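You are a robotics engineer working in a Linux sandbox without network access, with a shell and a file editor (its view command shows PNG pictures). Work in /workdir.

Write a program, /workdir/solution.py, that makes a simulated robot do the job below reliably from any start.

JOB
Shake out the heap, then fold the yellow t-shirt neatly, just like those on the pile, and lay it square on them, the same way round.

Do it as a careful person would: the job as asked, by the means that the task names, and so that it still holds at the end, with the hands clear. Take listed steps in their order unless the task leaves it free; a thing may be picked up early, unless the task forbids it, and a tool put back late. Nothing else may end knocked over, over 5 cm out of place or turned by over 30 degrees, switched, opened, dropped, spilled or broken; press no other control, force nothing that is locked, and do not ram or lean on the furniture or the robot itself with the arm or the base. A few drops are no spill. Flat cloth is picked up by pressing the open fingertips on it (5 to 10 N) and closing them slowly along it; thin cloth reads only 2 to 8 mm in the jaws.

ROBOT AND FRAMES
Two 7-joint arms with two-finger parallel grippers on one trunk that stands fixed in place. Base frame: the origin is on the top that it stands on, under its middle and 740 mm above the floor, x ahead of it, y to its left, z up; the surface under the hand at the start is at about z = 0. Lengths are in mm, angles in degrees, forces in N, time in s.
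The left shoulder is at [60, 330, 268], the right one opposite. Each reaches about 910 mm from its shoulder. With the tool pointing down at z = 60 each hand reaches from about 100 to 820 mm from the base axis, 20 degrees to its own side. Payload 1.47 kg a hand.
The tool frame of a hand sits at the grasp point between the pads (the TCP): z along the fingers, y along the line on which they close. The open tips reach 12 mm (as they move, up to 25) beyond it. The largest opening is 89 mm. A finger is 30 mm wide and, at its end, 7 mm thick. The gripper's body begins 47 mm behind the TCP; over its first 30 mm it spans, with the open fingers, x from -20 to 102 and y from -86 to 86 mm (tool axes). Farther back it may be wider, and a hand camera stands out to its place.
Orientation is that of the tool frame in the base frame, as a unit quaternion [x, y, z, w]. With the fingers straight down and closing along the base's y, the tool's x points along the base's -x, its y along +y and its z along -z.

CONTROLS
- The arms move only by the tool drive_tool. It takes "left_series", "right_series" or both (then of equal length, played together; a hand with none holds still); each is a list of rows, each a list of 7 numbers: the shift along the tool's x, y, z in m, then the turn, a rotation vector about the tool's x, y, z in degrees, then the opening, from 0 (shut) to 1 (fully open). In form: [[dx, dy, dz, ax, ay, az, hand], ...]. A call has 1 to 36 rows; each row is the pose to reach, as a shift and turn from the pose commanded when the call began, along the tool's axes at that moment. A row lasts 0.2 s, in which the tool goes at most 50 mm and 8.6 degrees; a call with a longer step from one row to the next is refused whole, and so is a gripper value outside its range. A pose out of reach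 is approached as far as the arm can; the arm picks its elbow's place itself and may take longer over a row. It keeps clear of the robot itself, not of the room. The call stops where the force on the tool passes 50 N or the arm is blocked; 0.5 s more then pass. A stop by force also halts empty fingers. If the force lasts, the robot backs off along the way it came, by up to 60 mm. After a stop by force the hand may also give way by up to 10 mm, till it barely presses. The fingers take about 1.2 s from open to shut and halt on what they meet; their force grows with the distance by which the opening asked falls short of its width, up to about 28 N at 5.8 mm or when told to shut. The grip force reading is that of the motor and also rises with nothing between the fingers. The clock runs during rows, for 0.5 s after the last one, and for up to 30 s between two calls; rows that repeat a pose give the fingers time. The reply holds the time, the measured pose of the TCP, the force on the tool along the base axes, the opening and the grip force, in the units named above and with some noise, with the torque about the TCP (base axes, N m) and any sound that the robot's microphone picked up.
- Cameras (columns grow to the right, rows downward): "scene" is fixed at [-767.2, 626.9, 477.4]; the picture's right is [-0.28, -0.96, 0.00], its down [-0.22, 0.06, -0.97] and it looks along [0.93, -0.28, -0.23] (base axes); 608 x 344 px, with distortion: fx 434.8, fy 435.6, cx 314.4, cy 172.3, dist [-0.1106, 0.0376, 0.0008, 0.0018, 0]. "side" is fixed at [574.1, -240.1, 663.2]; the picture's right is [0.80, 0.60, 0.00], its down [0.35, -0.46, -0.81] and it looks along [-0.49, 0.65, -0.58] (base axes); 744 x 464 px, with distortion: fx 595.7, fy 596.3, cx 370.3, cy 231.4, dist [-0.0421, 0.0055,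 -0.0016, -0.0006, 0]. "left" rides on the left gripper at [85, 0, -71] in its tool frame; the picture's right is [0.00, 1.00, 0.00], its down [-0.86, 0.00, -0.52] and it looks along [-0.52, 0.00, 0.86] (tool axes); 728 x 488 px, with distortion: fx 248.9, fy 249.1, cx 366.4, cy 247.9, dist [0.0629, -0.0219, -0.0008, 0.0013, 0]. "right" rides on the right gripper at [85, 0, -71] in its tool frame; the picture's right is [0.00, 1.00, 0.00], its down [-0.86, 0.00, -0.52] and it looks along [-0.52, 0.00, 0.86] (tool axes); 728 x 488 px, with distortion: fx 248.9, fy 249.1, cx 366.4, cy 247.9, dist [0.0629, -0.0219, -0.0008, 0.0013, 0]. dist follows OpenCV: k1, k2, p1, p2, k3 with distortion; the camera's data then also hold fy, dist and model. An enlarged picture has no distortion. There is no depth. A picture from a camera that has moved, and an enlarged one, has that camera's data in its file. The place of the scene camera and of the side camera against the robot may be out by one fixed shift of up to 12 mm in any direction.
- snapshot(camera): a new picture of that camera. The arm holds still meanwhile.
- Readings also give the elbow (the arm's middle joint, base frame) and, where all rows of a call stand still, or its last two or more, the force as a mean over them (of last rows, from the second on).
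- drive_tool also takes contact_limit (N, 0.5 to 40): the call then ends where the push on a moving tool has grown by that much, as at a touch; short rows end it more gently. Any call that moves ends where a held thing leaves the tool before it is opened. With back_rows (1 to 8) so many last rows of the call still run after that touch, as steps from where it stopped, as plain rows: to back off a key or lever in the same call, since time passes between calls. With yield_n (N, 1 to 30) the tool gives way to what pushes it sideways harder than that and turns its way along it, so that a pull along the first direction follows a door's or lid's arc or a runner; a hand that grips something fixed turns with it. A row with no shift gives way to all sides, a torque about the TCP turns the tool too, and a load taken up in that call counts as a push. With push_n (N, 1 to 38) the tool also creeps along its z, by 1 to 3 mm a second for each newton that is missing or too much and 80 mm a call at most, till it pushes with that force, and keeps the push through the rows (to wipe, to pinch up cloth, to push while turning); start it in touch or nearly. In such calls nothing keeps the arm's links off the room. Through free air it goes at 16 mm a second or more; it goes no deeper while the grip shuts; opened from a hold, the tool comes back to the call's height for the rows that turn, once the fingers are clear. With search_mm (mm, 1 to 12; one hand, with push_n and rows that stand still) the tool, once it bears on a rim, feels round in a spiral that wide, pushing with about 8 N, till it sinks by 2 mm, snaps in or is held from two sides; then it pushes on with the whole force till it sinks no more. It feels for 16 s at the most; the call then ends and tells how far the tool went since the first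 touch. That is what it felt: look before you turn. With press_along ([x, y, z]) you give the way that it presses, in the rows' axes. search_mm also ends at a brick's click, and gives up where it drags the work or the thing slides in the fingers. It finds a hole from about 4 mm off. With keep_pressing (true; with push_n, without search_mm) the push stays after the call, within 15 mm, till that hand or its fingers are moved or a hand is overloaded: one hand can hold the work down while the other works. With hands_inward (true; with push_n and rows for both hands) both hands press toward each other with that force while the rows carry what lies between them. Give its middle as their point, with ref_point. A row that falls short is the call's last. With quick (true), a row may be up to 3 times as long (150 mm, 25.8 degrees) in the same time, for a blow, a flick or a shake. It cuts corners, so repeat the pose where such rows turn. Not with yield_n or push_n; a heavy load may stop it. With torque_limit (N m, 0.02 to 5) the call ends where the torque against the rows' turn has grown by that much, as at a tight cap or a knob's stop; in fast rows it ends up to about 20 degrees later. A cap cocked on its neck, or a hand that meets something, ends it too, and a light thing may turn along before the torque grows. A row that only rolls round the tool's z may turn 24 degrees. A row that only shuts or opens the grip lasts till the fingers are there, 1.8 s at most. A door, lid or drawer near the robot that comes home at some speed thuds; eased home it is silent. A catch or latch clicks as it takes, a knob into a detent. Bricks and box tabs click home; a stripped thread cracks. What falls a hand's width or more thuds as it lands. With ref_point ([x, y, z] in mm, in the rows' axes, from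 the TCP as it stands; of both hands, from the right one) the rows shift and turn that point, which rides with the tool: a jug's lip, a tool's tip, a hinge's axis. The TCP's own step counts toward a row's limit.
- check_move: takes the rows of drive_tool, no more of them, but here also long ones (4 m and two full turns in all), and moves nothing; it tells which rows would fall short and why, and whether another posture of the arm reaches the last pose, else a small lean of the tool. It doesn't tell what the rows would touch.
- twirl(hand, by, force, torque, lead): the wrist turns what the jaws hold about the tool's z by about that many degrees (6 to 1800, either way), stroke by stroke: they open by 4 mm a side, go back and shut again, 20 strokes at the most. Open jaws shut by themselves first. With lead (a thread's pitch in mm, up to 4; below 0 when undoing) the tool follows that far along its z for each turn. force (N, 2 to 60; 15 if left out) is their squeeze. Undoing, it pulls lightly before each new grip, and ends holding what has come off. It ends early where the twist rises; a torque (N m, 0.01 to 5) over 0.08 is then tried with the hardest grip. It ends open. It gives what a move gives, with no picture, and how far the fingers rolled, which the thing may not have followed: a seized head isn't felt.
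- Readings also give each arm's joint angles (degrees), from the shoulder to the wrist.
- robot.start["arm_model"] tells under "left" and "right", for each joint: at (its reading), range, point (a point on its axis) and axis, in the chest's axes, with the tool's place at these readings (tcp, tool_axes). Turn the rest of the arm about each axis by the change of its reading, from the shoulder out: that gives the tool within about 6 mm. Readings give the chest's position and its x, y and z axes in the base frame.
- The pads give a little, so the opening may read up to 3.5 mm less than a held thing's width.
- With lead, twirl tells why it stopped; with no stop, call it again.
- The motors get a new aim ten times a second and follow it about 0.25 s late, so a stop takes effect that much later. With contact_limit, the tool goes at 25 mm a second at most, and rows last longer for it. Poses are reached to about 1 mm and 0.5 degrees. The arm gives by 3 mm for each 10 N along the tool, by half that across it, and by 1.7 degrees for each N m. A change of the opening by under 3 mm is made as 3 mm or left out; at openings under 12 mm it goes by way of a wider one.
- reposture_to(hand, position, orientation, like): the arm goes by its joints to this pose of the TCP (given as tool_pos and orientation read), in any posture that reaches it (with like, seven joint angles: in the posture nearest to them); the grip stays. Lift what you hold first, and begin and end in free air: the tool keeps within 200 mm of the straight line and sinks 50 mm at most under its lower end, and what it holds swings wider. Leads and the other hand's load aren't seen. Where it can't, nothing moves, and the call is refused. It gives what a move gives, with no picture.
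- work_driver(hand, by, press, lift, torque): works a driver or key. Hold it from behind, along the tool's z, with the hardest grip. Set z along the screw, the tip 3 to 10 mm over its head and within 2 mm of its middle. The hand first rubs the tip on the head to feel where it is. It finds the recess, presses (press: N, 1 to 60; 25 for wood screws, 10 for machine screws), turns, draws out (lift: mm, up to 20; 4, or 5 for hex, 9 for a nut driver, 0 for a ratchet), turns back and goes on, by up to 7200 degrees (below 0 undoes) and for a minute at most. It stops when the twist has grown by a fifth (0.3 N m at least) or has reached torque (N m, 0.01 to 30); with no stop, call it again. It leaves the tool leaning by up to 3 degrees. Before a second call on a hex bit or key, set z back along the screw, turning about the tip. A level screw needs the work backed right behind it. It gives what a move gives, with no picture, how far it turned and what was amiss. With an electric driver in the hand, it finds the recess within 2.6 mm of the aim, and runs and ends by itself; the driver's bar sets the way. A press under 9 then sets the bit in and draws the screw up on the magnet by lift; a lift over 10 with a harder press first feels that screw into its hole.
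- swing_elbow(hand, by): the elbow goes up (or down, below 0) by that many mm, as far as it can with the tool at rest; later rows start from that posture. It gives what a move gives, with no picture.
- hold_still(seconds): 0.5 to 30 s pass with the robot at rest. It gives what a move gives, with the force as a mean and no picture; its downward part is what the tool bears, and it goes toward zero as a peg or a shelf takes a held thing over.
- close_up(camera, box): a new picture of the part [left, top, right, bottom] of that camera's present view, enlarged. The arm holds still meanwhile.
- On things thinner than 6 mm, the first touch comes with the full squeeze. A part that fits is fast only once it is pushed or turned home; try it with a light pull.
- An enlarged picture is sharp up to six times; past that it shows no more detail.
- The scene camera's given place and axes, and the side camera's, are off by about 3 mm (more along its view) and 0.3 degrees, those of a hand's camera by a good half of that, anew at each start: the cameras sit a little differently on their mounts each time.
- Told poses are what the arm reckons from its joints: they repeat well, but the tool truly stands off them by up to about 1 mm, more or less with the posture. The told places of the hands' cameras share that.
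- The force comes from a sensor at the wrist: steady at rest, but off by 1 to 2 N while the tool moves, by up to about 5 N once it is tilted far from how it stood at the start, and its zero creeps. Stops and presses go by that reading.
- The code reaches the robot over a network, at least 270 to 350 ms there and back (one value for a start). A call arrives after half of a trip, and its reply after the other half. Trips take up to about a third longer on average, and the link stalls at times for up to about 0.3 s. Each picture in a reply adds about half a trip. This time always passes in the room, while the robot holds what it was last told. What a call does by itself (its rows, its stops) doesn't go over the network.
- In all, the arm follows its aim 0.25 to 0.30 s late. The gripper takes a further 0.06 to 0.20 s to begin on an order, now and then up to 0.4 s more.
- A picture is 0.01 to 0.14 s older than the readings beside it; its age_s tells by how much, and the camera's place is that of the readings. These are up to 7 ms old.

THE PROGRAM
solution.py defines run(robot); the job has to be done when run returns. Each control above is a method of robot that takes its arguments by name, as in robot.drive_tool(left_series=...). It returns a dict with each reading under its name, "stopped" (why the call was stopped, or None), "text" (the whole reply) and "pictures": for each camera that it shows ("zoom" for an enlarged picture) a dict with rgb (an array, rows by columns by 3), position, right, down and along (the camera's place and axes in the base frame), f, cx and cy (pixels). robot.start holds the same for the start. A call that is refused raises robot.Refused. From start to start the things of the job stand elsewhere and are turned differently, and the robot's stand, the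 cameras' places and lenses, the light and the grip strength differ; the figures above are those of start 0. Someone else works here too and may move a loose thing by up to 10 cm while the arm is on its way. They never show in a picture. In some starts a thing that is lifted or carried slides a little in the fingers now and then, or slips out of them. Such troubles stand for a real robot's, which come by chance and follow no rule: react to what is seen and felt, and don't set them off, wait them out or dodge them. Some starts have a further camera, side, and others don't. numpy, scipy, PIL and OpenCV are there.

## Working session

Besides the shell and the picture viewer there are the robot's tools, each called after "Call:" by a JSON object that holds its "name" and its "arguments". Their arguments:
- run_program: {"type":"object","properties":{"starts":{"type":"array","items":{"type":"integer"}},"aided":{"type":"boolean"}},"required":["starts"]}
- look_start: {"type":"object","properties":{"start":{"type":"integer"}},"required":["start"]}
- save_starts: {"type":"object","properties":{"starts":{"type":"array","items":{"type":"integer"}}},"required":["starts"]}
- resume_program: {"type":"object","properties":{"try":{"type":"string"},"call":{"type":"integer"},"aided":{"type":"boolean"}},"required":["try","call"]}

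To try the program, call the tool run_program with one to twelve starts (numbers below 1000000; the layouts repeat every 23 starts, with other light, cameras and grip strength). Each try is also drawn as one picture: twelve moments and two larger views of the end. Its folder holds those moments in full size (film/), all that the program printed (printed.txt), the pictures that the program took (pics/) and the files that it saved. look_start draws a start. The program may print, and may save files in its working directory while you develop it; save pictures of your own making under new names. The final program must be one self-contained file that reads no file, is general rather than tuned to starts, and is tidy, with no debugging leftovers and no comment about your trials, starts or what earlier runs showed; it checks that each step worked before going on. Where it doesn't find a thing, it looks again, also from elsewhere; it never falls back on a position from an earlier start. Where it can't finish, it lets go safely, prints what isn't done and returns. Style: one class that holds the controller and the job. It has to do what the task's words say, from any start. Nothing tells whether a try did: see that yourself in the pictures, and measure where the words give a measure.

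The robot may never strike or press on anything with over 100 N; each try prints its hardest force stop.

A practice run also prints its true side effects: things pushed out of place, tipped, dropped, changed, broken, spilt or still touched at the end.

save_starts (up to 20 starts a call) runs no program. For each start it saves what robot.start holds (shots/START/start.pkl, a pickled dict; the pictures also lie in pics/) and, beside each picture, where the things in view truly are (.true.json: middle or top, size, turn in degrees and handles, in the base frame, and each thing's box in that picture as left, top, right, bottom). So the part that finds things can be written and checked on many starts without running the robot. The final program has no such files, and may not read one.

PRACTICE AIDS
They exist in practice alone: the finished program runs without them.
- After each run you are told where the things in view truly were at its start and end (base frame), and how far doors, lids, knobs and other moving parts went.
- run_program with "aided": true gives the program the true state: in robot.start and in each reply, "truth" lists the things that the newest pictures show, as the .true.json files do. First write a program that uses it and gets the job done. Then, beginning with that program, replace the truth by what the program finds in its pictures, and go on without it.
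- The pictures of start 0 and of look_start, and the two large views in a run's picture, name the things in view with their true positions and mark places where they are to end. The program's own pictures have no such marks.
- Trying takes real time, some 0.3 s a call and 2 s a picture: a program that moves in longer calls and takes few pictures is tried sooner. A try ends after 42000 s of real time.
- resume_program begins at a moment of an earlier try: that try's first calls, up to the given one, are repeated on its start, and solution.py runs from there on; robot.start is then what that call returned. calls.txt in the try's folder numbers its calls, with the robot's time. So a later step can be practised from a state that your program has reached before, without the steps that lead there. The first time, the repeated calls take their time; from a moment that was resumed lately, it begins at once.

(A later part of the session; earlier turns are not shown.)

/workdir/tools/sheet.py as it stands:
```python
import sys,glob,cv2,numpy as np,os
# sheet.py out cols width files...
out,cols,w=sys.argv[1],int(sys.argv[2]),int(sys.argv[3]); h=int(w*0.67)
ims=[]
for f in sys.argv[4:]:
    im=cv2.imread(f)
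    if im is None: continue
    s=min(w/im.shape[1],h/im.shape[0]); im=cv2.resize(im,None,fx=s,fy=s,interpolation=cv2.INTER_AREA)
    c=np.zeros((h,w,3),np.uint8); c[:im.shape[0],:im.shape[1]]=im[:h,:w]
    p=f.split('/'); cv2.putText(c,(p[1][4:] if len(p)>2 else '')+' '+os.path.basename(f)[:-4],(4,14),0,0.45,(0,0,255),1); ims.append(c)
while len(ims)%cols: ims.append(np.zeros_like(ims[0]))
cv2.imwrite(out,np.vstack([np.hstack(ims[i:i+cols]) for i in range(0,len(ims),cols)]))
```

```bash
        return np.array(ends)

    def find_obstacles(self, view):
        """Boxes round the dark things, taken as tall, and the coloured ones, taken as flat."""
        red, green, blue = np.moveaxis(view, -1, 0)
        x, y = self.table_end - 15
        table = self.paint(np.array([(230, -400), (x, -400), (x, y), (230, y)]))
        table &= (green > 0) & ~self.cloth_mask(view)
        found = []
        for mask, height, least in ((view.max(axis=2) < 0.45, 80, 3000), (blue < 0.7 * red, 8, 8000)):
            for blob in self.blobs(mask & table, least, neck=21):
                found.append((*self.rectangle(blob, 0), height))
        return found

    def find_pile(self):
        """Look from place to place for the neat rectangle of cloth with a print on it."""
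        far, left = self.table_end
        for x, y in ((380, left - 330), (480, left - 250), (380, left - 550), (480, left - 450)):
            picture = self.photograph(x, y)
            view = self.top_view(picture, 40)
            for blob in self.blobs(self.cloth_mask(view), 20000, neck=41):
                for mark in self.find_prints(view):
                    frame, half = self.rectangle(blob, mark[2])
                    neat = cv2.contourArea(blob) > 0.82 * 4 * half.prod() and half.max() < 160
                    if neat and length(to_frame(frame, mark[:2])) < 60:
                        return frame
        raise self.Setback("the pile was not found")

    def photograph_pile(self, frame):
        return self.photograph(max(frame[0] + 60, 300), min(frame[1] - 20, self.table_end[1] - 170))

    def measure_pile(self):
        """Height from the parallax of the print between two views, outline from above."""
        frame = self.find_pile()
        pictures = self.photograph(max(frame[0] + 60, 340), frame[1] - 250), self.photograph_pile(frame)
        marks = [self.print_near(picture, 40, frame, 130) for picture in pictures]
        if any(mark is None for mark in marks):
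            raise self.Setback("the print on the pile was not found")
        slopes = [(mark[:2] - picture["position"][:2]) / (40 - picture["position"][2])
                  for mark, picture in zip(marks, pictures)]
        closing, miss = slopes[0] - slopes[1], marks[1][:2] - marks[0][:2]
        height = 40 + closing @ miss / (closing @ closing)
        mark = self.print_near(pictures[1], height, frame, 130)
        if mark is None or not 5 < height < 150 or length(miss - (height - 40) * closing) > 6:
            raise self.Setback("the two views of the pile disagree")
        blob = min(self.blobs(self.cloth_mask(self.top_view(pictures[1], height)), 20000, neck=15),
                   key=lambda blob: length(blob.mean(axis=0) - mark[:2]))
        frame, half = self.rectangle(blob, mark[2])
        if half.max() > 160:
            raise self.Setback("the pile's outline is not clear")
        self.pile, self.pile_print = (frame, half, height), mark

    def follow_pile(self, picture, least):
        """Move the pile's box with its print if that has moved by more than the least."""
        frame, half, height = self.pile
        mark = self.print_near(picture, height, self.pile_print, 125)
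        if mark is None or length(mark[:2] - self.pile_print[:2]) < least:
            return
        centre = to_base(mark, to_frame(self.pile_print, frame[:2]))
        frame = np.append(centre, frame[2] + wrap(mark[2] - self.pile_print[2]))
        self.pile, self.pile_print = (frame, half, height), mark
        self.site = self.choose_site()

    def choose_site(self):
        """The frame, from collar to hem, in which the spread shirt has the most room."""
        half = HEM_WIDTH / 2
        body = [(u, side * (half - (SHIRT_LENGTH - u) / 20))
                for u in np.linspace(40, SHIRT_LENGTH, 14) for side in (-1, 1)]
        sleeves = [(u, side * 195) for u in (70, 110, 150) for side in (-1, 1)]
        marks = body + sleeves + [(u, 0) for u in (100, 200, 300, 400)] + [(-15, 134), (75, 150)]
        origins = np.array(list(itertools.product(range(180, 271, 5), range(-50, 351, 5))))
        best = -np.inf, None
        for angle in range(-10, 36, 2):
            points = origins[:, None] + to_base(np.array([0, 0, angle]), marks)
            cloth, hanger, sleeve = points[:, :-2], points[:, -2], points[:, -1]
            low = np.concatenate([cloth, np.zeros_like(cloth[..., :1])], axis=-1)
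            gaps = np.min([box_gap((frame, half, 1e3), low) + 20 * (height < 20)
                           for frame, half, height in self.obstacles + [self.pile]], axis=0)
            gaps = np.minimum(gaps, (self.table_end - (35, 60) - cloth).min(axis=-1))
            score = np.minimum(gaps.min(axis=1), 25) - abs(angle - 8) / 8
            score -= np.maximum(150 - length(hanger - SHOULDER[LEFT][:2]), 0) / 2
            score -= np.maximum(length(sleeve - SHOULDER[RIGHT][:2]) - 700, 0) / 8
            score -= np.abs(origins[:, 0] - 215) / 15
            if score.max() > best[0]:
                best = score.max(), np.append(origins[score.argmax()], angle)
        return best[1].astype(float)

    def survey(self):
        """Find the walls, what stands on the table, the pile and a site to work on."""
        self.park(RIGHT)
        tip, rotation = self.pose(LEFT)
        if tip[1] > 300 and rotation.apply([1, 0, 0])[0] < 0:
            self.glide([{LEFT: (np.array([400.0, 260, 370]), tool_rotation((0, 0), 135), FULL_OPENING)}])
        for x, y in ((520, 250), (550, 320), (480, 180)):
            try:
                view = self.top_view(self.photograph(x, y, box=(40, 0, 690, 290)), 0)
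                self.table_end = self.find_table_end(view)
                self.obstacles = self.find_obstacles(view)
                self.measure_pile()
                self.site = self.choose_site()
                return
            except self.Setback as setback:
                failure = setback
        raise failure

    def look(self, height=4.0):
        """Update the shirt's mask, outline and print from above the site."""
        x, y = to_base(self.site, (260, 0))
        for place in ((self.table_end[0] - 235, y), (x - 100, y), (x, y - 200)):
            picture = self.photograph(*place)
            self.follow_pile(picture, least=12)
            frame, half, top = self.pile
            corners = to_base(frame, (half + 6) * [(1, 1), (1, -1), (-1, -1), (-1, 1)])
            eye = np.array(picture["position"])
            hidden = np.concatenate([eye[:2] + (corners - eye[:2]) * (eye[2] - height) / (eye[2] - z)
                                     for z in (0, top)])
            view = self.top_view(picture, height)
            cloth = self.cloth_mask(view) & ~self.paint(cv2.convexHull(hidden.astype(np.float32))[:, 0])
            for outline in self.blobs(cloth, 9000, neck=5)[:1]:
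                self.outline, self.shirt = outline, self.paint(outline)
                red, green, _ = np.moveaxis(view, -1, 0)
                self.shirt_print = (self.shirt & (red < 0.95 * green)).sum() > 300
                return picture
        raise self.Setback("the shirt was not found")

    def covered(self, points):
        """The share of these points that lie on the shirt."""
        column, row = np.clip(np.round(points - MAP_CORNER), 0, np.subtract(MAP_SIZE, 1)).astype(int).T
        return self.shirt[row, column].mean()

    def inside(self, tip, depth=42):
        """A point to pinch a little inside a tip of the outline."""
        points = self.pixels(self.shirt)
        return np.append(points[length(points - tip) < depth].mean(axis=0), 0)

    def find_hem(self):
        """The hem's corners {hand: point}: a long straight edge with square ends, facing away."""
        hull = cv2.convexHull(self.outline.astype(np.float32))
        corners = cv2.approxPolyDP(hull, 4, True)[:, 0].astype(float)
        best = 0.8, None
        for left, right in itertools.permutations(corners, 2):
            half = length(left - right) / 2
            frame = np.append((left + right) / 2, bearing(left - right) - 90)
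            if not 0.76 < 2 * half / HEM_WIDTH < 1.08 or abs(wrap(frame[2] - self.site[2])) > 40:
                continue
            across = np.linspace(10 - half, half - 10, 25)
            body, front, beside = (
                self.covered(to_base(frame, list(itertools.product(us, vs))))
                for us, vs in ((range(-110, -9, 10), across), ((14, 25, 40), across),
                               (range(-110, 1, 10), (-half - 28, -half - 16, half + 16, half + 28))))
            score = body - front - beside + half / 2000
            if score > best[0] + 0.08 * (best[1] is None):
                best = score, {LEFT: left, RIGHT: right}
        return best[1]

    def measure_flat(self, hem):
        """Frame (collar to hem) and length of the shirt if it lies smooth and whole, else None."""
        frame = np.append((hem[LEFT] + hem[RIGHT]) / 2, bearing(hem[LEFT] - hem[RIGHT]) - 90)
        stations = np.arange(-190, -29, 10)
        left, right = (self.edge(to_frame(frame, self.outline), stations, side) for side in (1, -1))
        slope, offset = np.polyfit(stations, (left + right) / 2, 1)
        crooked = max(np.abs(edge - np.polyval(np.polyfit(stations, edge, 1), stations)).max()
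                      for edge in (left, right))
        frame = np.append(to_base(frame, (0, offset)), frame[2] + bearing((1, slope)))
        points = to_frame(frame, self.outline)
        size = -points[:, 0].min()
        shoulders = [self.edge(points[:, ::-1], side * np.arange(40, 116, 5), -1) for side in (1, -1)]
        skew = np.abs(shoulders[0] - shoulders[1]).mean()
        short = max(shoulders[0].max(), shoulders[1].max()) + size
        narrow = HEM_WIDTH - (left - right)[-3:].mean()
        self.note("flat", size=size, crooked=crooked, skew=skew, short=short, narrow=narrow)
        if size < 0.95 * SHIRT_LENGTH or crooked > 9 or skew > 14 or short > 50 or narrow > 24:
            return None
        return np.append(to_base(frame, (-size, 0)), frame[2]), size

    def note(self, what, **values):
        pass

    # ---------------------------------------------------------------- shaking out

    def any_grip(self, hand, point):
        return self.choose_grip(hand, point, (0, 30, -30, 60, -60, 90, -90))

    def ends(self):
        """The two points of the outline that lie farthest apart, the far one first."""
        hull = cv2.convexHull(self.outline.astype(np.float32))[:, 0].astype(float)
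        pair = max(itertools.combinations(hull, 2), key=lambda pair: length(pair[0] - pair[1]))
        return sorted(pair, key=lambda point: -to_frame(self.site, point)[0])

    def lifted(self, height):
        return {hand: (np.append(self.tip(hand)[:2], height),) for hand in sorted(self.held)}

    def shake_heap(self):
        """Lift the heap by its middle, shake it and draw it out, so that a tip ends up far."""
        depth = cv2.distanceTransform(self.shirt.astype(np.uint8), cv2.DIST_L2, 5)
        middle = self.pixels(depth == depth.max())[0]
        self.pinch({LEFT: self.any_grip(LEFT, np.append(middle, 12.0))}, opening=50)
        self.move(self.lifted(300), {LEFT: (spot(self.site, 370, 25, 530), (0, 0), 0)})
        self.shake()
        self.move({LEFT: (spot(self.site, 385, 25, 400),)}, {LEFT: (spot(self.site, 10, -60, 30),)})
        self.release()

    def shake_by_tip(self):
        """Hang the shirt from its far tip and draw it out, so that it lies along its diagonal."""
        self.pinch({LEFT: self.any_grip(LEFT, self.inside(self.ends()[0]))})
        self.move({LEFT: (spot(self.site, 330, 20, 170), (0, 0), 0)},
                  {LEFT: (spot(self.site, 30, -70, 570),)})
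        self.shake()
        self.move({LEFT: (spot(self.site, -10, -75, 490),)}, {LEFT: (spot(self.site, 425, 55, 20),)})
        self.release({LEFT: heading(self.site[2])})

    def shake_by_diagonal(self):
        """Hang the shirt from both ends and lay it sideways, so that the free sleeve sticks out."""
        far, near = (self.inside(end) for end in self.ends())
        span = min(length(far - near), 440)
        self.pinch({LEFT: self.any_grip(LEFT, far), RIGHT: self.any_grip(RIGHT, near)})

        def across(far_v, near_v, z):
            near_u = 415 - np.sqrt(span**2 - (far_v - near_v)**2)
            return {LEFT: (spot(self.site, 415, far_v, z), (0, 0), 0),
                    RIGHT: (spot(self.site, near_u, near_v, z), (0, 0), 0)}

        self.move(across(0, -110, 200), across(-90, -200, 390))
        self.shake()
        self.move(across(-100, -210, 310), across(100, 10, 30), pace=35)
        self.release()

    def shake_by_sleeves(self):
        """Hang the shirt from both sleeves and lay it with the hem far."""
        far, near = self.ends()
        ridge = np.append(near, bearing(far - near))
        points = to_frame(ridge, self.outline)
        apex = points[:, 1].argmin()
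        if points[apex, 0] < length(far - near) / 2:
            near = self.outline[apex]
        else:
            far = self.outline[apex]
        self.pinch({LEFT: self.any_grip(LEFT, self.inside(far)),
                    RIGHT: self.any_grip(RIGHT, self.inside(near))})
        span = min(length(self.tip(LEFT) - self.tip(RIGHT)), 370)

        def across(u, z, span):
            return {hand: (spot(self.site, u, SIDE[hand] * span / 2, z), (0, 0), self.site[2])
                    for hand in HANDS}

        self.move(self.lifted(260), across(290, 450, span))
        span = self.stretch(400)
        self.shake()
        self.move(across(355, 370, span), across(190, 165, span), across(100, 60, 240), pace=35)
        self.release()

    def shake_by_hem(self, hem):
        """Hang the shirt from the hem's corners and lay it flat on the site, collar first."""
        frame = np.append((hem[LEFT] + hem[RIGHT]) / 2, bearing(hem[LEFT] - hem[RIGHT]) - 90)
        span = length(hem[LEFT] - hem[RIGHT]) - 44
        self.pinch({hand: self.choose_grip(hand, spot(frame, -20, SIDE[hand] * span / 2, 0),
                                           (frame[2] + 90,)) for hand in HANDS}, opening=36)

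        def across(u, z, lean=0):
            return {hand: (spot(self.site, u, SIDE[hand] * span / 2, z),
                           lean * heading(self.site[2]), self.site[2] + 90) for hand in HANDS}

        self.move(across(300, 110), across(190, 280), across(70, 480, -10))
        if span < HEM_WIDTH - 56:
            span = self.stretch(HEM_WIDTH - 44)
        self.shake()
        self.move(across(-15, 425, -20), across(20, 370, -15), across(350, 62), pace=35)
        self.move(across(393, 10, 10), pace=20)
        self.release({hand: heading(self.site[2]) for hand in HANDS})

    def turn_over(self, frame, size):
        """Hang the flat shirt from its right side and lay it on its face."""
        points = to_frame(frame, self.outline)
        stations = {LEFT: size - 25, RIGHT: 65}
        self.pinch({hand: self.choose_grip(hand, spot(frame, u, -0.44 * HEM_WIDTH, 0), (frame[2],))
                    for hand, u in stations.items()}, opening=36)

        def along(v, z, near_v=None):
            sides = {LEFT: v, RIGHT: v if near_v is None else near_v}
            return {hand: (spot(self.site, u, sides[hand], z),) for hand, u in stations.items()}

        self.move(along(-110, 90), along(-50, 230), along(-80, 440))
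        self.shake()
        self.move(along(-175, 360), along(-160, 285), along(40, 95), along(125, 25, 90), pace=35)
        self.release()

    def spread(self):
        """Shake the shirt out until it lies flat on its face; return its frame and length."""
        chain = self.shake_heap, self.shake_by_tip, self.shake_by_diagonal, self.shake_by_sleeves
        step = hem_tries = 0
        for _ in range(24):
            self.look()
            hem = self.find_hem()
            flat = self.measure_flat(hem) if hem and hem_tries else None
            if hem and hem_tries and self.shirt_print and flat:
                self.turn_over(*flat)
                hem_tries = 0
            elif flat:
                return flat
            elif hem and hem_tries < 3:
                self.shake_by_hem(hem)
                hem_tries += 1
                step = 0
            else:
                chain[step % len(chain)]()
                step += 1
                hem_tries = 0
        raise self.Setback("the shirt would not lie flat")

    # ---------------------------------------------------------------- the job

    def run(self):
        self.survey()
        for _ in range(4):
            try:
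                self.spread()
                return
            except self.Setback as setback:
                self.note("setback " + str(setback))
                self.set_down()


def run(robot):
    ShirtFolder(robot).run()
E
cat > src/dev.py <<'E'


# ------------------------------------------------------------------ development wrapper
import time, os, traceback, pickle
def fmt(v):
    if isinstance(v,(tuple,list)) and any(isinstance(a,np.ndarray) for a in v): return '('+' '.join(fmt(a) for a in v)+')'
    if isinstance(v,dict): return '{'+' '.join(f'{k[0] if k in HANDS else k}:{fmt(a)}' for k,a in v.items())+'}'
    try:
        a=np.array(v,float); return str(np.round(a).astype(int).tolist()).replace(' ','') if a.ndim else f'{float(a):.1f}'
    except Exception: return str(v)
class Dev(ShirtFolder):
    def __init__(s,robot):
        s.t0=time.time(); s.n=0; s.k=0; s.f=open('log.txt','w'); s.im=None; super().__init__(robot)
    def out(s,t): s.f.write(f"[{s.n} {s.state['time_s']:.0f}s r{time.time()-s.t0:.0f}] {t}\n"); s.f.flush()
    def note(s,what,**v): s.out('# '+what+' '+' '.join(f'{k}={fmt(a)}' for k,a in v.items()))
    def call(s,control,**a):
        s.n+=1
        try: r=super().call(control,**a)
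        except s.Setback as e: s.show(control+' !! '+str(e)); raise
        if control not in('close_up','snapshot'):
            extra=' '.join(k for k in a if k in('quick','push_n','contact_limit'))
            txt=' | '.join(l[:160] for l in r['text'].split('\n') if 'reach' in l[:150] or 'sound' in l[:30] or 'heard' in l[:60])
            s.show(control[:5]+' '+extra+' '+(r.get('stopped') or '')[:90]+txt)
        return r
    def show(s,t):
        st=s.state
        s.out('  '+' '.join(f"{h[0]}{fmt(s.tip(h))}t{np.degrees(np.arccos(-s.pose(h)[1].apply([0,0,1])[2])):.0f} F{length(st[h+'_contact_force']):.0f} w{s.width(h)}" for h in HANDS)+' '+' '.join(fmt(st[h+'_joint angles']) for h in HANDS)+' '+t)
    def truth(s):
        t=s.state.get('truth'); t=t.get('things',[]) if isinstance(t,dict) else t or []
        for x in t:
            if x['name']=='yellow t-shirt': s.note('truth',own=x['own_corners'],neck=x['neck'],open=str(x['lies_open']),top=x['top_z'],box=np.array(x['corners'])[:,:2])
            if x['name'].startswith('folded') and x['centre'][2]>20: s.note('truepile',c=x['centre'],yaw=x['yaw']+90)
    def photograph(s,*a,**k):
        p=super().photograph(*a,**k); s.last=p; return p
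    def draw(s,tag,height=4,outline=True):
        s.flush(); v=s.top_view(s.last,height); s.im=np.ascontiguousarray(np.clip(v*170,0,255).astype(np.uint8)[:,:,::-1]); s.k+=1; s.tag=f'v{s.k:02d}_{tag}'
        P=lambda p:np.round(np.asarray(p)-MAP_CORNER).astype(np.int32)
        for fr,half,h in s.obstacles+([s.pile] if s.pile else []): cv2.polylines(s.im,[P(to_base(fr,half*[(1,1),(1,-1),(-1,-1),(-1,1)]))],True,(255,0,0),1)
        if s.site is not None: cv2.polylines(s.im,[P(to_base(s.site,[(0,55),(40,140),(415,157),(415,-157),(40,-140),(0,-55)]))],True,(255,255,0),1)
        if outline and s.outline is not None: cv2.polylines(s.im,[P(s.outline)],True,(0,0,255),1)
        s.flush()
    def flush(s):
        if s.im is None: return
        y=int(s.table_end[1]) if np.isfinite(s.table_end[1]) else 730
        im=np.ascontiguousarray(s.im[max(y-780+400,0):y+410,70:730].transpose(1,0,2)[::-1,::-1]); cv2.imwrite(s.tag+'.jpg',im,[1,92])
    def look(s,*a,**k):
        p=super().look(*a,**k); s.draw('look',*a,**k); s.note('look '+s.tag,area=s.shirt.sum()/1000,print=s.shirt_print); s.truth()
        pickle.dump({k:v for k,v in p.items() if k!='balanced'}|{'pile':s.pile,'site':s.site,'obst':s.obstacles,'end':s.table_end,'pp':s.pile_print},open(s.tag+'.pkl','wb')); return p
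    def pinch(s,grips,*a,**k):
        s.note('pinch',g=grips)
        if s.im is not None:
            for h,g in grips.items():
                c=g[0][:2]-MAP_CORNER; d=heading(g[2]+90)*k.get('opening',40)/2
                cv2.line(s.im,tuple(np.round(c-d).astype(int).tolist()),tuple(np.round(c+d).astype(int).tolist()),(0,200,0) if h==LEFT else (255,0,255),3)
            s.flush()
        return super().pinch(grips,*a,**k)
    def survey(s):
        super().survey(); s.note('survey',end=s.table_end,pile=s.pile,mark=s.pile_print,site=s.site,obst=' '.join(fmt(o) for o in s.obstacles)); s.truth(); s.draw('pile',s.pile[2])
def _wrap(name):
    def f(s,*a,**k):
        s.note('>> '+name); return getattr(ShirtFolder,name)(s,*a,**k)
    setattr(Dev,name,f)
for _n in dir(ShirtFolder):
    if _n.startswith(('shake_','turn_','fold_','set_','stack','carry','mend')): _wrap(_n)
def variant(tag):
    for k in range(50):
        try: os.mkdir(f'/workdir/exp/claims/{tag}_{k}'); return k
        except FileExistsError: pass
def script(d): d.run()
def run(robot):
    d=Dev(robot)
    try: script(d)
    except Exception: d.out(traceback.format_exc()); print(traceback.format_exc()[-300:])
    d.out('end')
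E
cat > mk.sh <<'E'
#!/bin/sh
cd /workdir; cat src/core.py src/dev.py $1 > solution.py; python3 -c "import ast;ast.parse(open('solution.py').read())"
E
chmod +x mk.sh
cat > src/t0.py <<'E'
def script(d):
    d.survey(); d.look()
E
./mk.sh src/t0.py
```

```text
(no output)
```

Call:
{"name": "run_program", "arguments": {"starts": [10,2,12], "aided": true}}

```text
start 10: the program ran to its end; ended at 22 s after 12 calls; force stops 0; side effects: none; picture: runs/026_start10/film.png
truly, at the start (base frame, mm): yellow t-shirt middle [305.0, 305.0, 28.0], its own corners (two of the hem, then the upper outer ends) [[241.0, 320.0, 2.0], [274.0, 234.0, 2.0], [306.0, 208.0, 1.0], [257.0, 385.0, 1.0]], the middle of its top edge [406.0, 288.0, 2.0], 20% lying open; address label middle [495.0, 90.0, 75.0], turned -90.0 degrees; label feeder middle [521.0, 90.0, 38.0], turned -90.0 degrees; brown carton left top flap middle [382.0, -75.0, 8.0], turned to 0.0 degrees (shut 90.0, open 0.0); brown carton front top flap middle [386.0, -105.0, 2.0], turned to 0.0 degrees (shut 90.0, open 0.0); brown carton left wall middle [295.0, -75.0, 8.0], turned to 2.0 degrees (shut 90.0, open 0.0); brown carton middle [295.0, -105.0, 2.0], turned -90.0 degrees; brown carton left bottom flap middle [208.0, -75.0, 8.0], turned to 0.0 degrees (shut 90.0, open 0.0); brown carton front bottom flap middle [204.0, -105.0, 2.0], turned to 0.0 degrees (shut 90.0, open 0.0); folded yellow t-shirt middle [177.0, 584.0, 31.0], turned -96.0 degrees; brown carton back top flap middle [386.0, -265.0, 11.0], turned to 0.0 degrees (shut 90.0, open 0.0); folded yellow t-shirt middle [181.0, 578.0, 10.0], turned -96.0 degrees; brown carton back wall middle [295.0, -265.0, 11.0], turned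 to 178.0 degrees (shut 90.0, open 0.0)
truly, at the end (base frame, mm): yellow t-shirt middle [305.0, 305.0, 28.0], its own corners (two of the hem, then the upper outer ends) [[241.0, 320.0, 2.0], [274.0, 234.0, 2.0], [306.0, 208.0, 1.0], [257.0, 385.0, 1.0]], the middle of its top edge [406.0, 288.0, 2.0], 20% lying open; brown carton back top flap middle [386.0, -265.0, 11.0], turned to 0.0 degrees (shut 90.0, open 0.0); brown carton back wall middle [295.0, -265.0, 11.0], turned to 178.0 degrees (shut 90.0, open 0.0); brown carton back bottom flap middle [204.0, -265.0, 11.0], turned to 0.0 degrees (shut 90.0, open 0.0); address label middle [495.0, 90.0, 75.0], turned -90.0 degrees; brown carton front top flap middle [386.0, -105.0, 2.0], turned to 0.0 degrees (shut 90.0, open 0.0); brown carton middle [295.0, -105.0, 2.0], turned -90.0 degrees; brown carton left top flap middle [382.0, -75.0, 8.0], turned to 0.0 degrees (shut 90.0, open 0.0); brown carton left wall middle [295.0, -75.0, 8.0], turned to 2.0 degrees (shut 90.0, open 0.0); label feeder middle [521.0, 90.0, 38.0], turned -90.0 degrees; brown carton front bottom flap middle [204.0, -105.0, 2.0], turned to 0.0 degrees (shut 90.0, open 0.0); brown carton left bottom flap middle [208.0, -75.0, 8.0], turned to 0.0 degrees (shut 90.0, open 0.0)
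truly, parts that move: brown carton left top flap turns from 90 (shut) to 0 (open) degrees: 0 at the start, 0 to 0 on the way, 0 at the end; brown carton front top flap turns from 90 (shut) to 0 (open) degrees: 0 at the start, 0 to 0 on the way, 0 at the end; brown carton left wall turns from 90 (shut) to 0 (open) degrees: 2 at the start, 2 to 2 on the way, 2 at the end; brown carton left bottom flap turns from 90 (shut) to 0 (open) degrees: 0 at the start, 0 to 0 on the way, 0 at the end; brown carton front bottom flap turns from 90 (shut) to 0 (open) degrees: 0 at the start, 0 to 0 on the way, 0 at the end; brown carton back top flap turns from 90 (shut) to 0 (open) degrees: 0 at the start, 0 to 0 on the way, 0 at the end; brown carton back wall turns from 90 (shut) to 0 (open) degrees: 178 at the start, 178 to 178 on the way, 178 at the end; brown carton back bottom flap turns from 90 (shut) to 0 (open) degrees: 0 at the start, 0 to 0 on the way, 0 at the end

start 2: the program ran to its end; ended at 24 s after 12 calls; force stops 0; side effects: none; picture: runs/026_start2/film.png
truly, at the start (base frame, mm): yellow t-shirt middle [246.0, 215.0, 28.0], its own corners (two of the hem, then the upper outer ends) [[185.0, 241.0, 2.0], [203.0, 151.0, 2.0], [230.0, 120.0, 1.0], [212.0, 302.0, 1.0]], the middle of its top edge [342.0, 182.0, 2.0], 20% lying open; address label middle [495.0, -10.0, 75.0], turned -90.0 degrees; label feeder middle [521.0, -10.0, 38.0], turned -90.0 degrees; folded yellow t-shirt middle [266.0, 489.0, 31.0], turned -93.0 degrees; folded yellow t-shirt middle [270.0, 486.0, 10.0], turned -93.0 degrees; brown carton left top flap middle [382.0, -175.0, 8.0], turned to 0.0 degrees (shut 90.0, open 0.0); brown carton left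 wall middle [295.0, -175.0, 8.0], turned to 2.0 degrees (shut 90.0, open 0.0); brown carton front top flap middle [386.0, -205.0, 2.0], turned to 0.0 degrees (shut 90.0, open 0.0); brown carton middle [295.0, -205.0, 2.0], turned -90.0 degrees; brown carton left bottom flap middle [207.0, -175.0, 8.0], turned to 0.0 degrees (shut 90.0, open 0.0); brown carton front bottom flap middle [204.0, -205.0, 2.0], turned to 0.0 degrees (shut 90.0, open 0.0)
truly, at the end (base frame, mm): yellow t-shirt middle [246.0, 215.0, 28.0], its own corners (two of the hem, then the upper outer ends) [[185.0, 241.0, 2.0], [203.0, 151.0, 2.0], [230.0, 120.0, 1.0], [212.0, 302.0, 1.0]], the middle of its top edge [342.0, 182.0, 2.0], 20% lying open; brown carton back top flap middle [386.0, -365.0, 11.0], turned to 0.0 degrees (shut 90.0, open 0.0); brown carton back wall middle [295.0, -365.0, 11.0], turned to 178.0 degrees (shut 90.0, open 0.0); brown carton front top flap middle [386.0, -205.0, 2.0], turned to 0.0 degrees (shut 90.0, open 0.0); brown carton middle [295.0, -205.0, 2.0], turned -90.0 degrees; brown carton left top flap middle [382.0, -175.0, 8.0], turned to 0.0 degrees (shut 90.0, open 0.0); brown carton left wall middle [295.0, -175.0, 8.0], turned to 2.0 degrees (shut 90.0, open 0.0); brown carton back bottom flap middle [204.0, -365.0, 11.0], turned to 0.0 degrees (shut 90.0, open 0.0); address label middle [495.0, -10.0, 75.0], turned -90.0 degrees; brown carton front bottom flap middle [204.0, -205.0, 2.0], turned to 0.0 degrees (shut 90.0, open 0.0); brown carton left bottom flap middle [207.0, -175.0, 8.0], turned to 0.0 degrees (shut 90.0, open 0.0); label feeder middle [521.0, -10.0, 38.0], turned -90.0 degrees
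truly, parts that move: brown carton left top flap turns from 90 (shut) to 0 (open) degrees: 0 at the start, 0 to 0 on the way, 0 at the end; brown carton left wall turns from 90 (shut) to 0 (open) degrees: 2 at the start, 2 to 2 on the way, 2 at the end; brown carton front top flap turns from 90 (shut) to 0 (open) degrees: 0 at the start, 0 to 0 on the way, 0 at the end; brown carton left bottom flap turns from 90 (shut) to 0 (open) degrees: 0 at the start, 0 to 0 on the way, 0 at the end; brown carton front bottom flap turns from 90 (shut) to 0 (open) degrees: 0 at the start, 0 to 0 on the way, 0 at the end; brown carton back top flap turns from 90 (shut) to 0 (open) degrees: 0 at the start, 0 to 0 on the way, 0 at the end; brown carton back wall turns from 90 (shut) to 0 (open) degrees: 178 at the start, 178 to 178 on the way, 178 at the end; brown carton back bottom flap turns from 90 (shut) to 0 (open) degrees: 0 at the start, 0 to 0 on the way, 0 at the end

start 12: the program ran to its end; ended at 21 s after 12 calls; force stops 0; side effects: none; picture: runs/026_start12/film.png
truly, at the start (base frame, mm): yellow t-shirt middle [233.0, 98.0, 28.0], its own corners (two of the hem, then the upper outer ends) [[170.0, 114.0, 2.0], [200.0, 28.0, 2.0], [232.0, 1.0, 1.0], [187.0, 179.0, 1.0]], the middle of its top edge [333.0, 80.0, 2.0], 20% lying open; folded yellow t-shirt middle [371.0, 363.0, 31.0], turned -82.0 degrees; address label middle [495.0, -110.0, 75.0], turned -90.0 degrees; folded yellow t-shirt middle [377.0, 368.0, 10.0], turned -82.0 degrees; label feeder middle [521.0, -110.0, 38.0], turned -90.0 degrees; brown carton left top flap middle [382.0, -275.0, 8.0], turned to 0.0 degrees (shut 90.0, open 0.0)
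truly, at the end (base frame, mm): yellow t-shirt middle [233.0, 98.0, 28.0], its own corners (two of the hem, then the upper outer ends) [[170.0, 114.0, 2.0], [200.0, 28.0, 2.0], [232.0, 1.0, 1.0], [187.0, 179.0, 1.0]], the middle of its top edge [333.0, 80.0, 2.0], 20% lying open; brown carton left top flap middle [382.0, -275.0, 8.0], turned to 0.0 degrees (shut 90.0, open 0.0); brown carton left wall middle [295.0, -275.0, 8.0], turned to 2.0 degrees (shut 90.0, open 0.0); brown carton front top flap middle [386.0, -305.0, 2.0], turned to 0.0 degrees (shut 90.0, open 0.0); brown carton middle [295.0, -305.0, 2.0], turned -90.0 degrees; address label middle [495.0, -110.0, 75.0], turned -90.0 degrees; brown carton left bottom flap middle [207.0, -275.0, 8.0], turned to 0.0 degrees (shut 90.0, open 0.0); brown carton front bottom flap middle [204.0, -305.0, 2.0], turned to 0.0 degrees (shut 90.0, open 0.0); brown carton back top flap middle [386.0, -465.0, 11.0], turned to 0.0 degrees (shut 90.0, open 0.0); brown carton back wall middle [295.0, -465.0, 11.0], turned to 178.0 degrees (shut 90.0, open 0.0); brown carton back bottom flap middle [203.0, -465.0, 11.0], turned to 0.0 degrees (shut 90.0, open 0.0); label feeder middle [521.0, -110.0, 38.0], turned -90.0 degrees
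truly, parts that move: brown carton left top flap turns from 90 (shut) to 0 (open) degrees: 0 at the start, 0 to 0 on the way, 0 at the end; brown carton left wall turns from 90 (shut) to 0 (open) degrees: 2 at the start, 2 to 2 on the way, 2 at the end; brown carton front top flap turns from 90 (shut) to 0 (open) degrees: 0 at the start, 0 to 0 on the way, 0 at the end; brown carton left bottom flap turns from 90 (shut) to 0 (open) degrees: 0 at the start, 0 to 0 on the way, 0 at the end; brown carton front bottom flap turns from 90 (shut) to 0 (open) degrees: 0 at the start, 0 to 0 on the way, 0 at the end; brown carton back top flap turns from 90 (shut) to 0 (open) degrees: 0 at the start, 0 to 0 on the way, 0 at the end; brown carton back wall turns from 90 (shut) to 0 (open) degrees: 178 at the start, 178 to 178 on the way, 178 at the end; brown carton back bottom flap turns from 90 (shut) to 0 (open) degrees: 0 at the start, 0 to 0 on the way, 0 at the end
```

```bash
cd /workdir && for s in 10 2 12; do grep -E '#|Trace|Error|!!' runs/026_start$s/log.txt | grep -v 'truth' | cut -c1-330; done; grep -v '#' runs/026_start12/log.txt | cut -c1-200; python3 tools/sheet.py viz/s.png 3 600 runs/026_start*/v01*.jpg runs/026_start*/v02*.jpg
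```

```text
[10 18s r15] # survey end=[718,738] pile=([181,587,-6] [108,89] 38.1) mark=[157,591,-4] site=[230,205,2] obst=([329,-192,0] [99,200] 8.0)
[10 18s r15] # truepile c=[177,584,31] yaw=-6.0
[12 21s r19] # look v02_look area=29.6 print=0.0
[10 19s r17] # survey end=[717,631] pile=([265,489,-2] [108,90] 35.7) mark=[242,492,-1] site=[215,95,6] obst=([526,31,0] [60,23] 80.0) ([327,-248,0] [97,152] 8.0)
[10 19s r17] # truepile c=[266,489,31] yaw=-3.0
[12 23s r21] # look v02_look area=30.0 print=0.0
[10 17s r15] # survey end=[723,532] pile=([368,365,8] [108,90] 32.6) mark=[345,363,10] site=[215,5,2] obst=([524,-73,0] [61,32] 80.0) ([326,-297,0] [96,103] 8.0)
[10 17s r15] # truepile c=[371,363,31] yaw=8.0
[12 20s r18] # look v02_look area=29.8 print=0.0
[1 4s r3]   l[307,384,296]t0 F0 w89.0 r[350,-301,300]t0 F0 w89.0 [-62,-55,29,138,24,94,138] [5,-37,1,134,0,83,5] repos  
[2 6s r4]   l[400,260,370]t0 F0 w89.0 r[350,-300,300]t0 F0 w89.0 [-51,-37,41,112,23,97,122] [5,-37,1,134,0,83,5] drive  
[3 9s r6]   l[458,250,380]t12 F1 w89.0 r[350,-300,300]t0 F0 w89.0 [12,-23,1,114,-2,77,13] [5,-37,1,134,0,83,5] repos  
[5 11s r9]   l[318,203,380]t12 F1 w89.0 r[350,-300,300]t0 F0 w89.0 [28,-45,2,128,-4,86,29] [5,-37,1,134,0,83,5] repos  
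[7 14s r11]   l[365,109,380]t12 F1 w89.0 r[350,-300,300]t0 F0 w89.0 [38,-27,2,116,-6,81,40] [5,-37,1,134,0,83,5] repos  
[9 17s r13]   l[364,340,380]t12 F1 w89.0 r[350,-300,300]t0 F0 w89.0 [-2,-43,0,127,0,83,-2] [5,-37,1,134,0,83,5] repos  
[11 20s r17]   l[426,16,380]t12 F1 w89.0 r[350,-300,300]t0 F0 w89.0 [37,-6,8,98,-8,80,46] [5,-37,1,134,0,83,5] repos  
[12 20s r18] end
```

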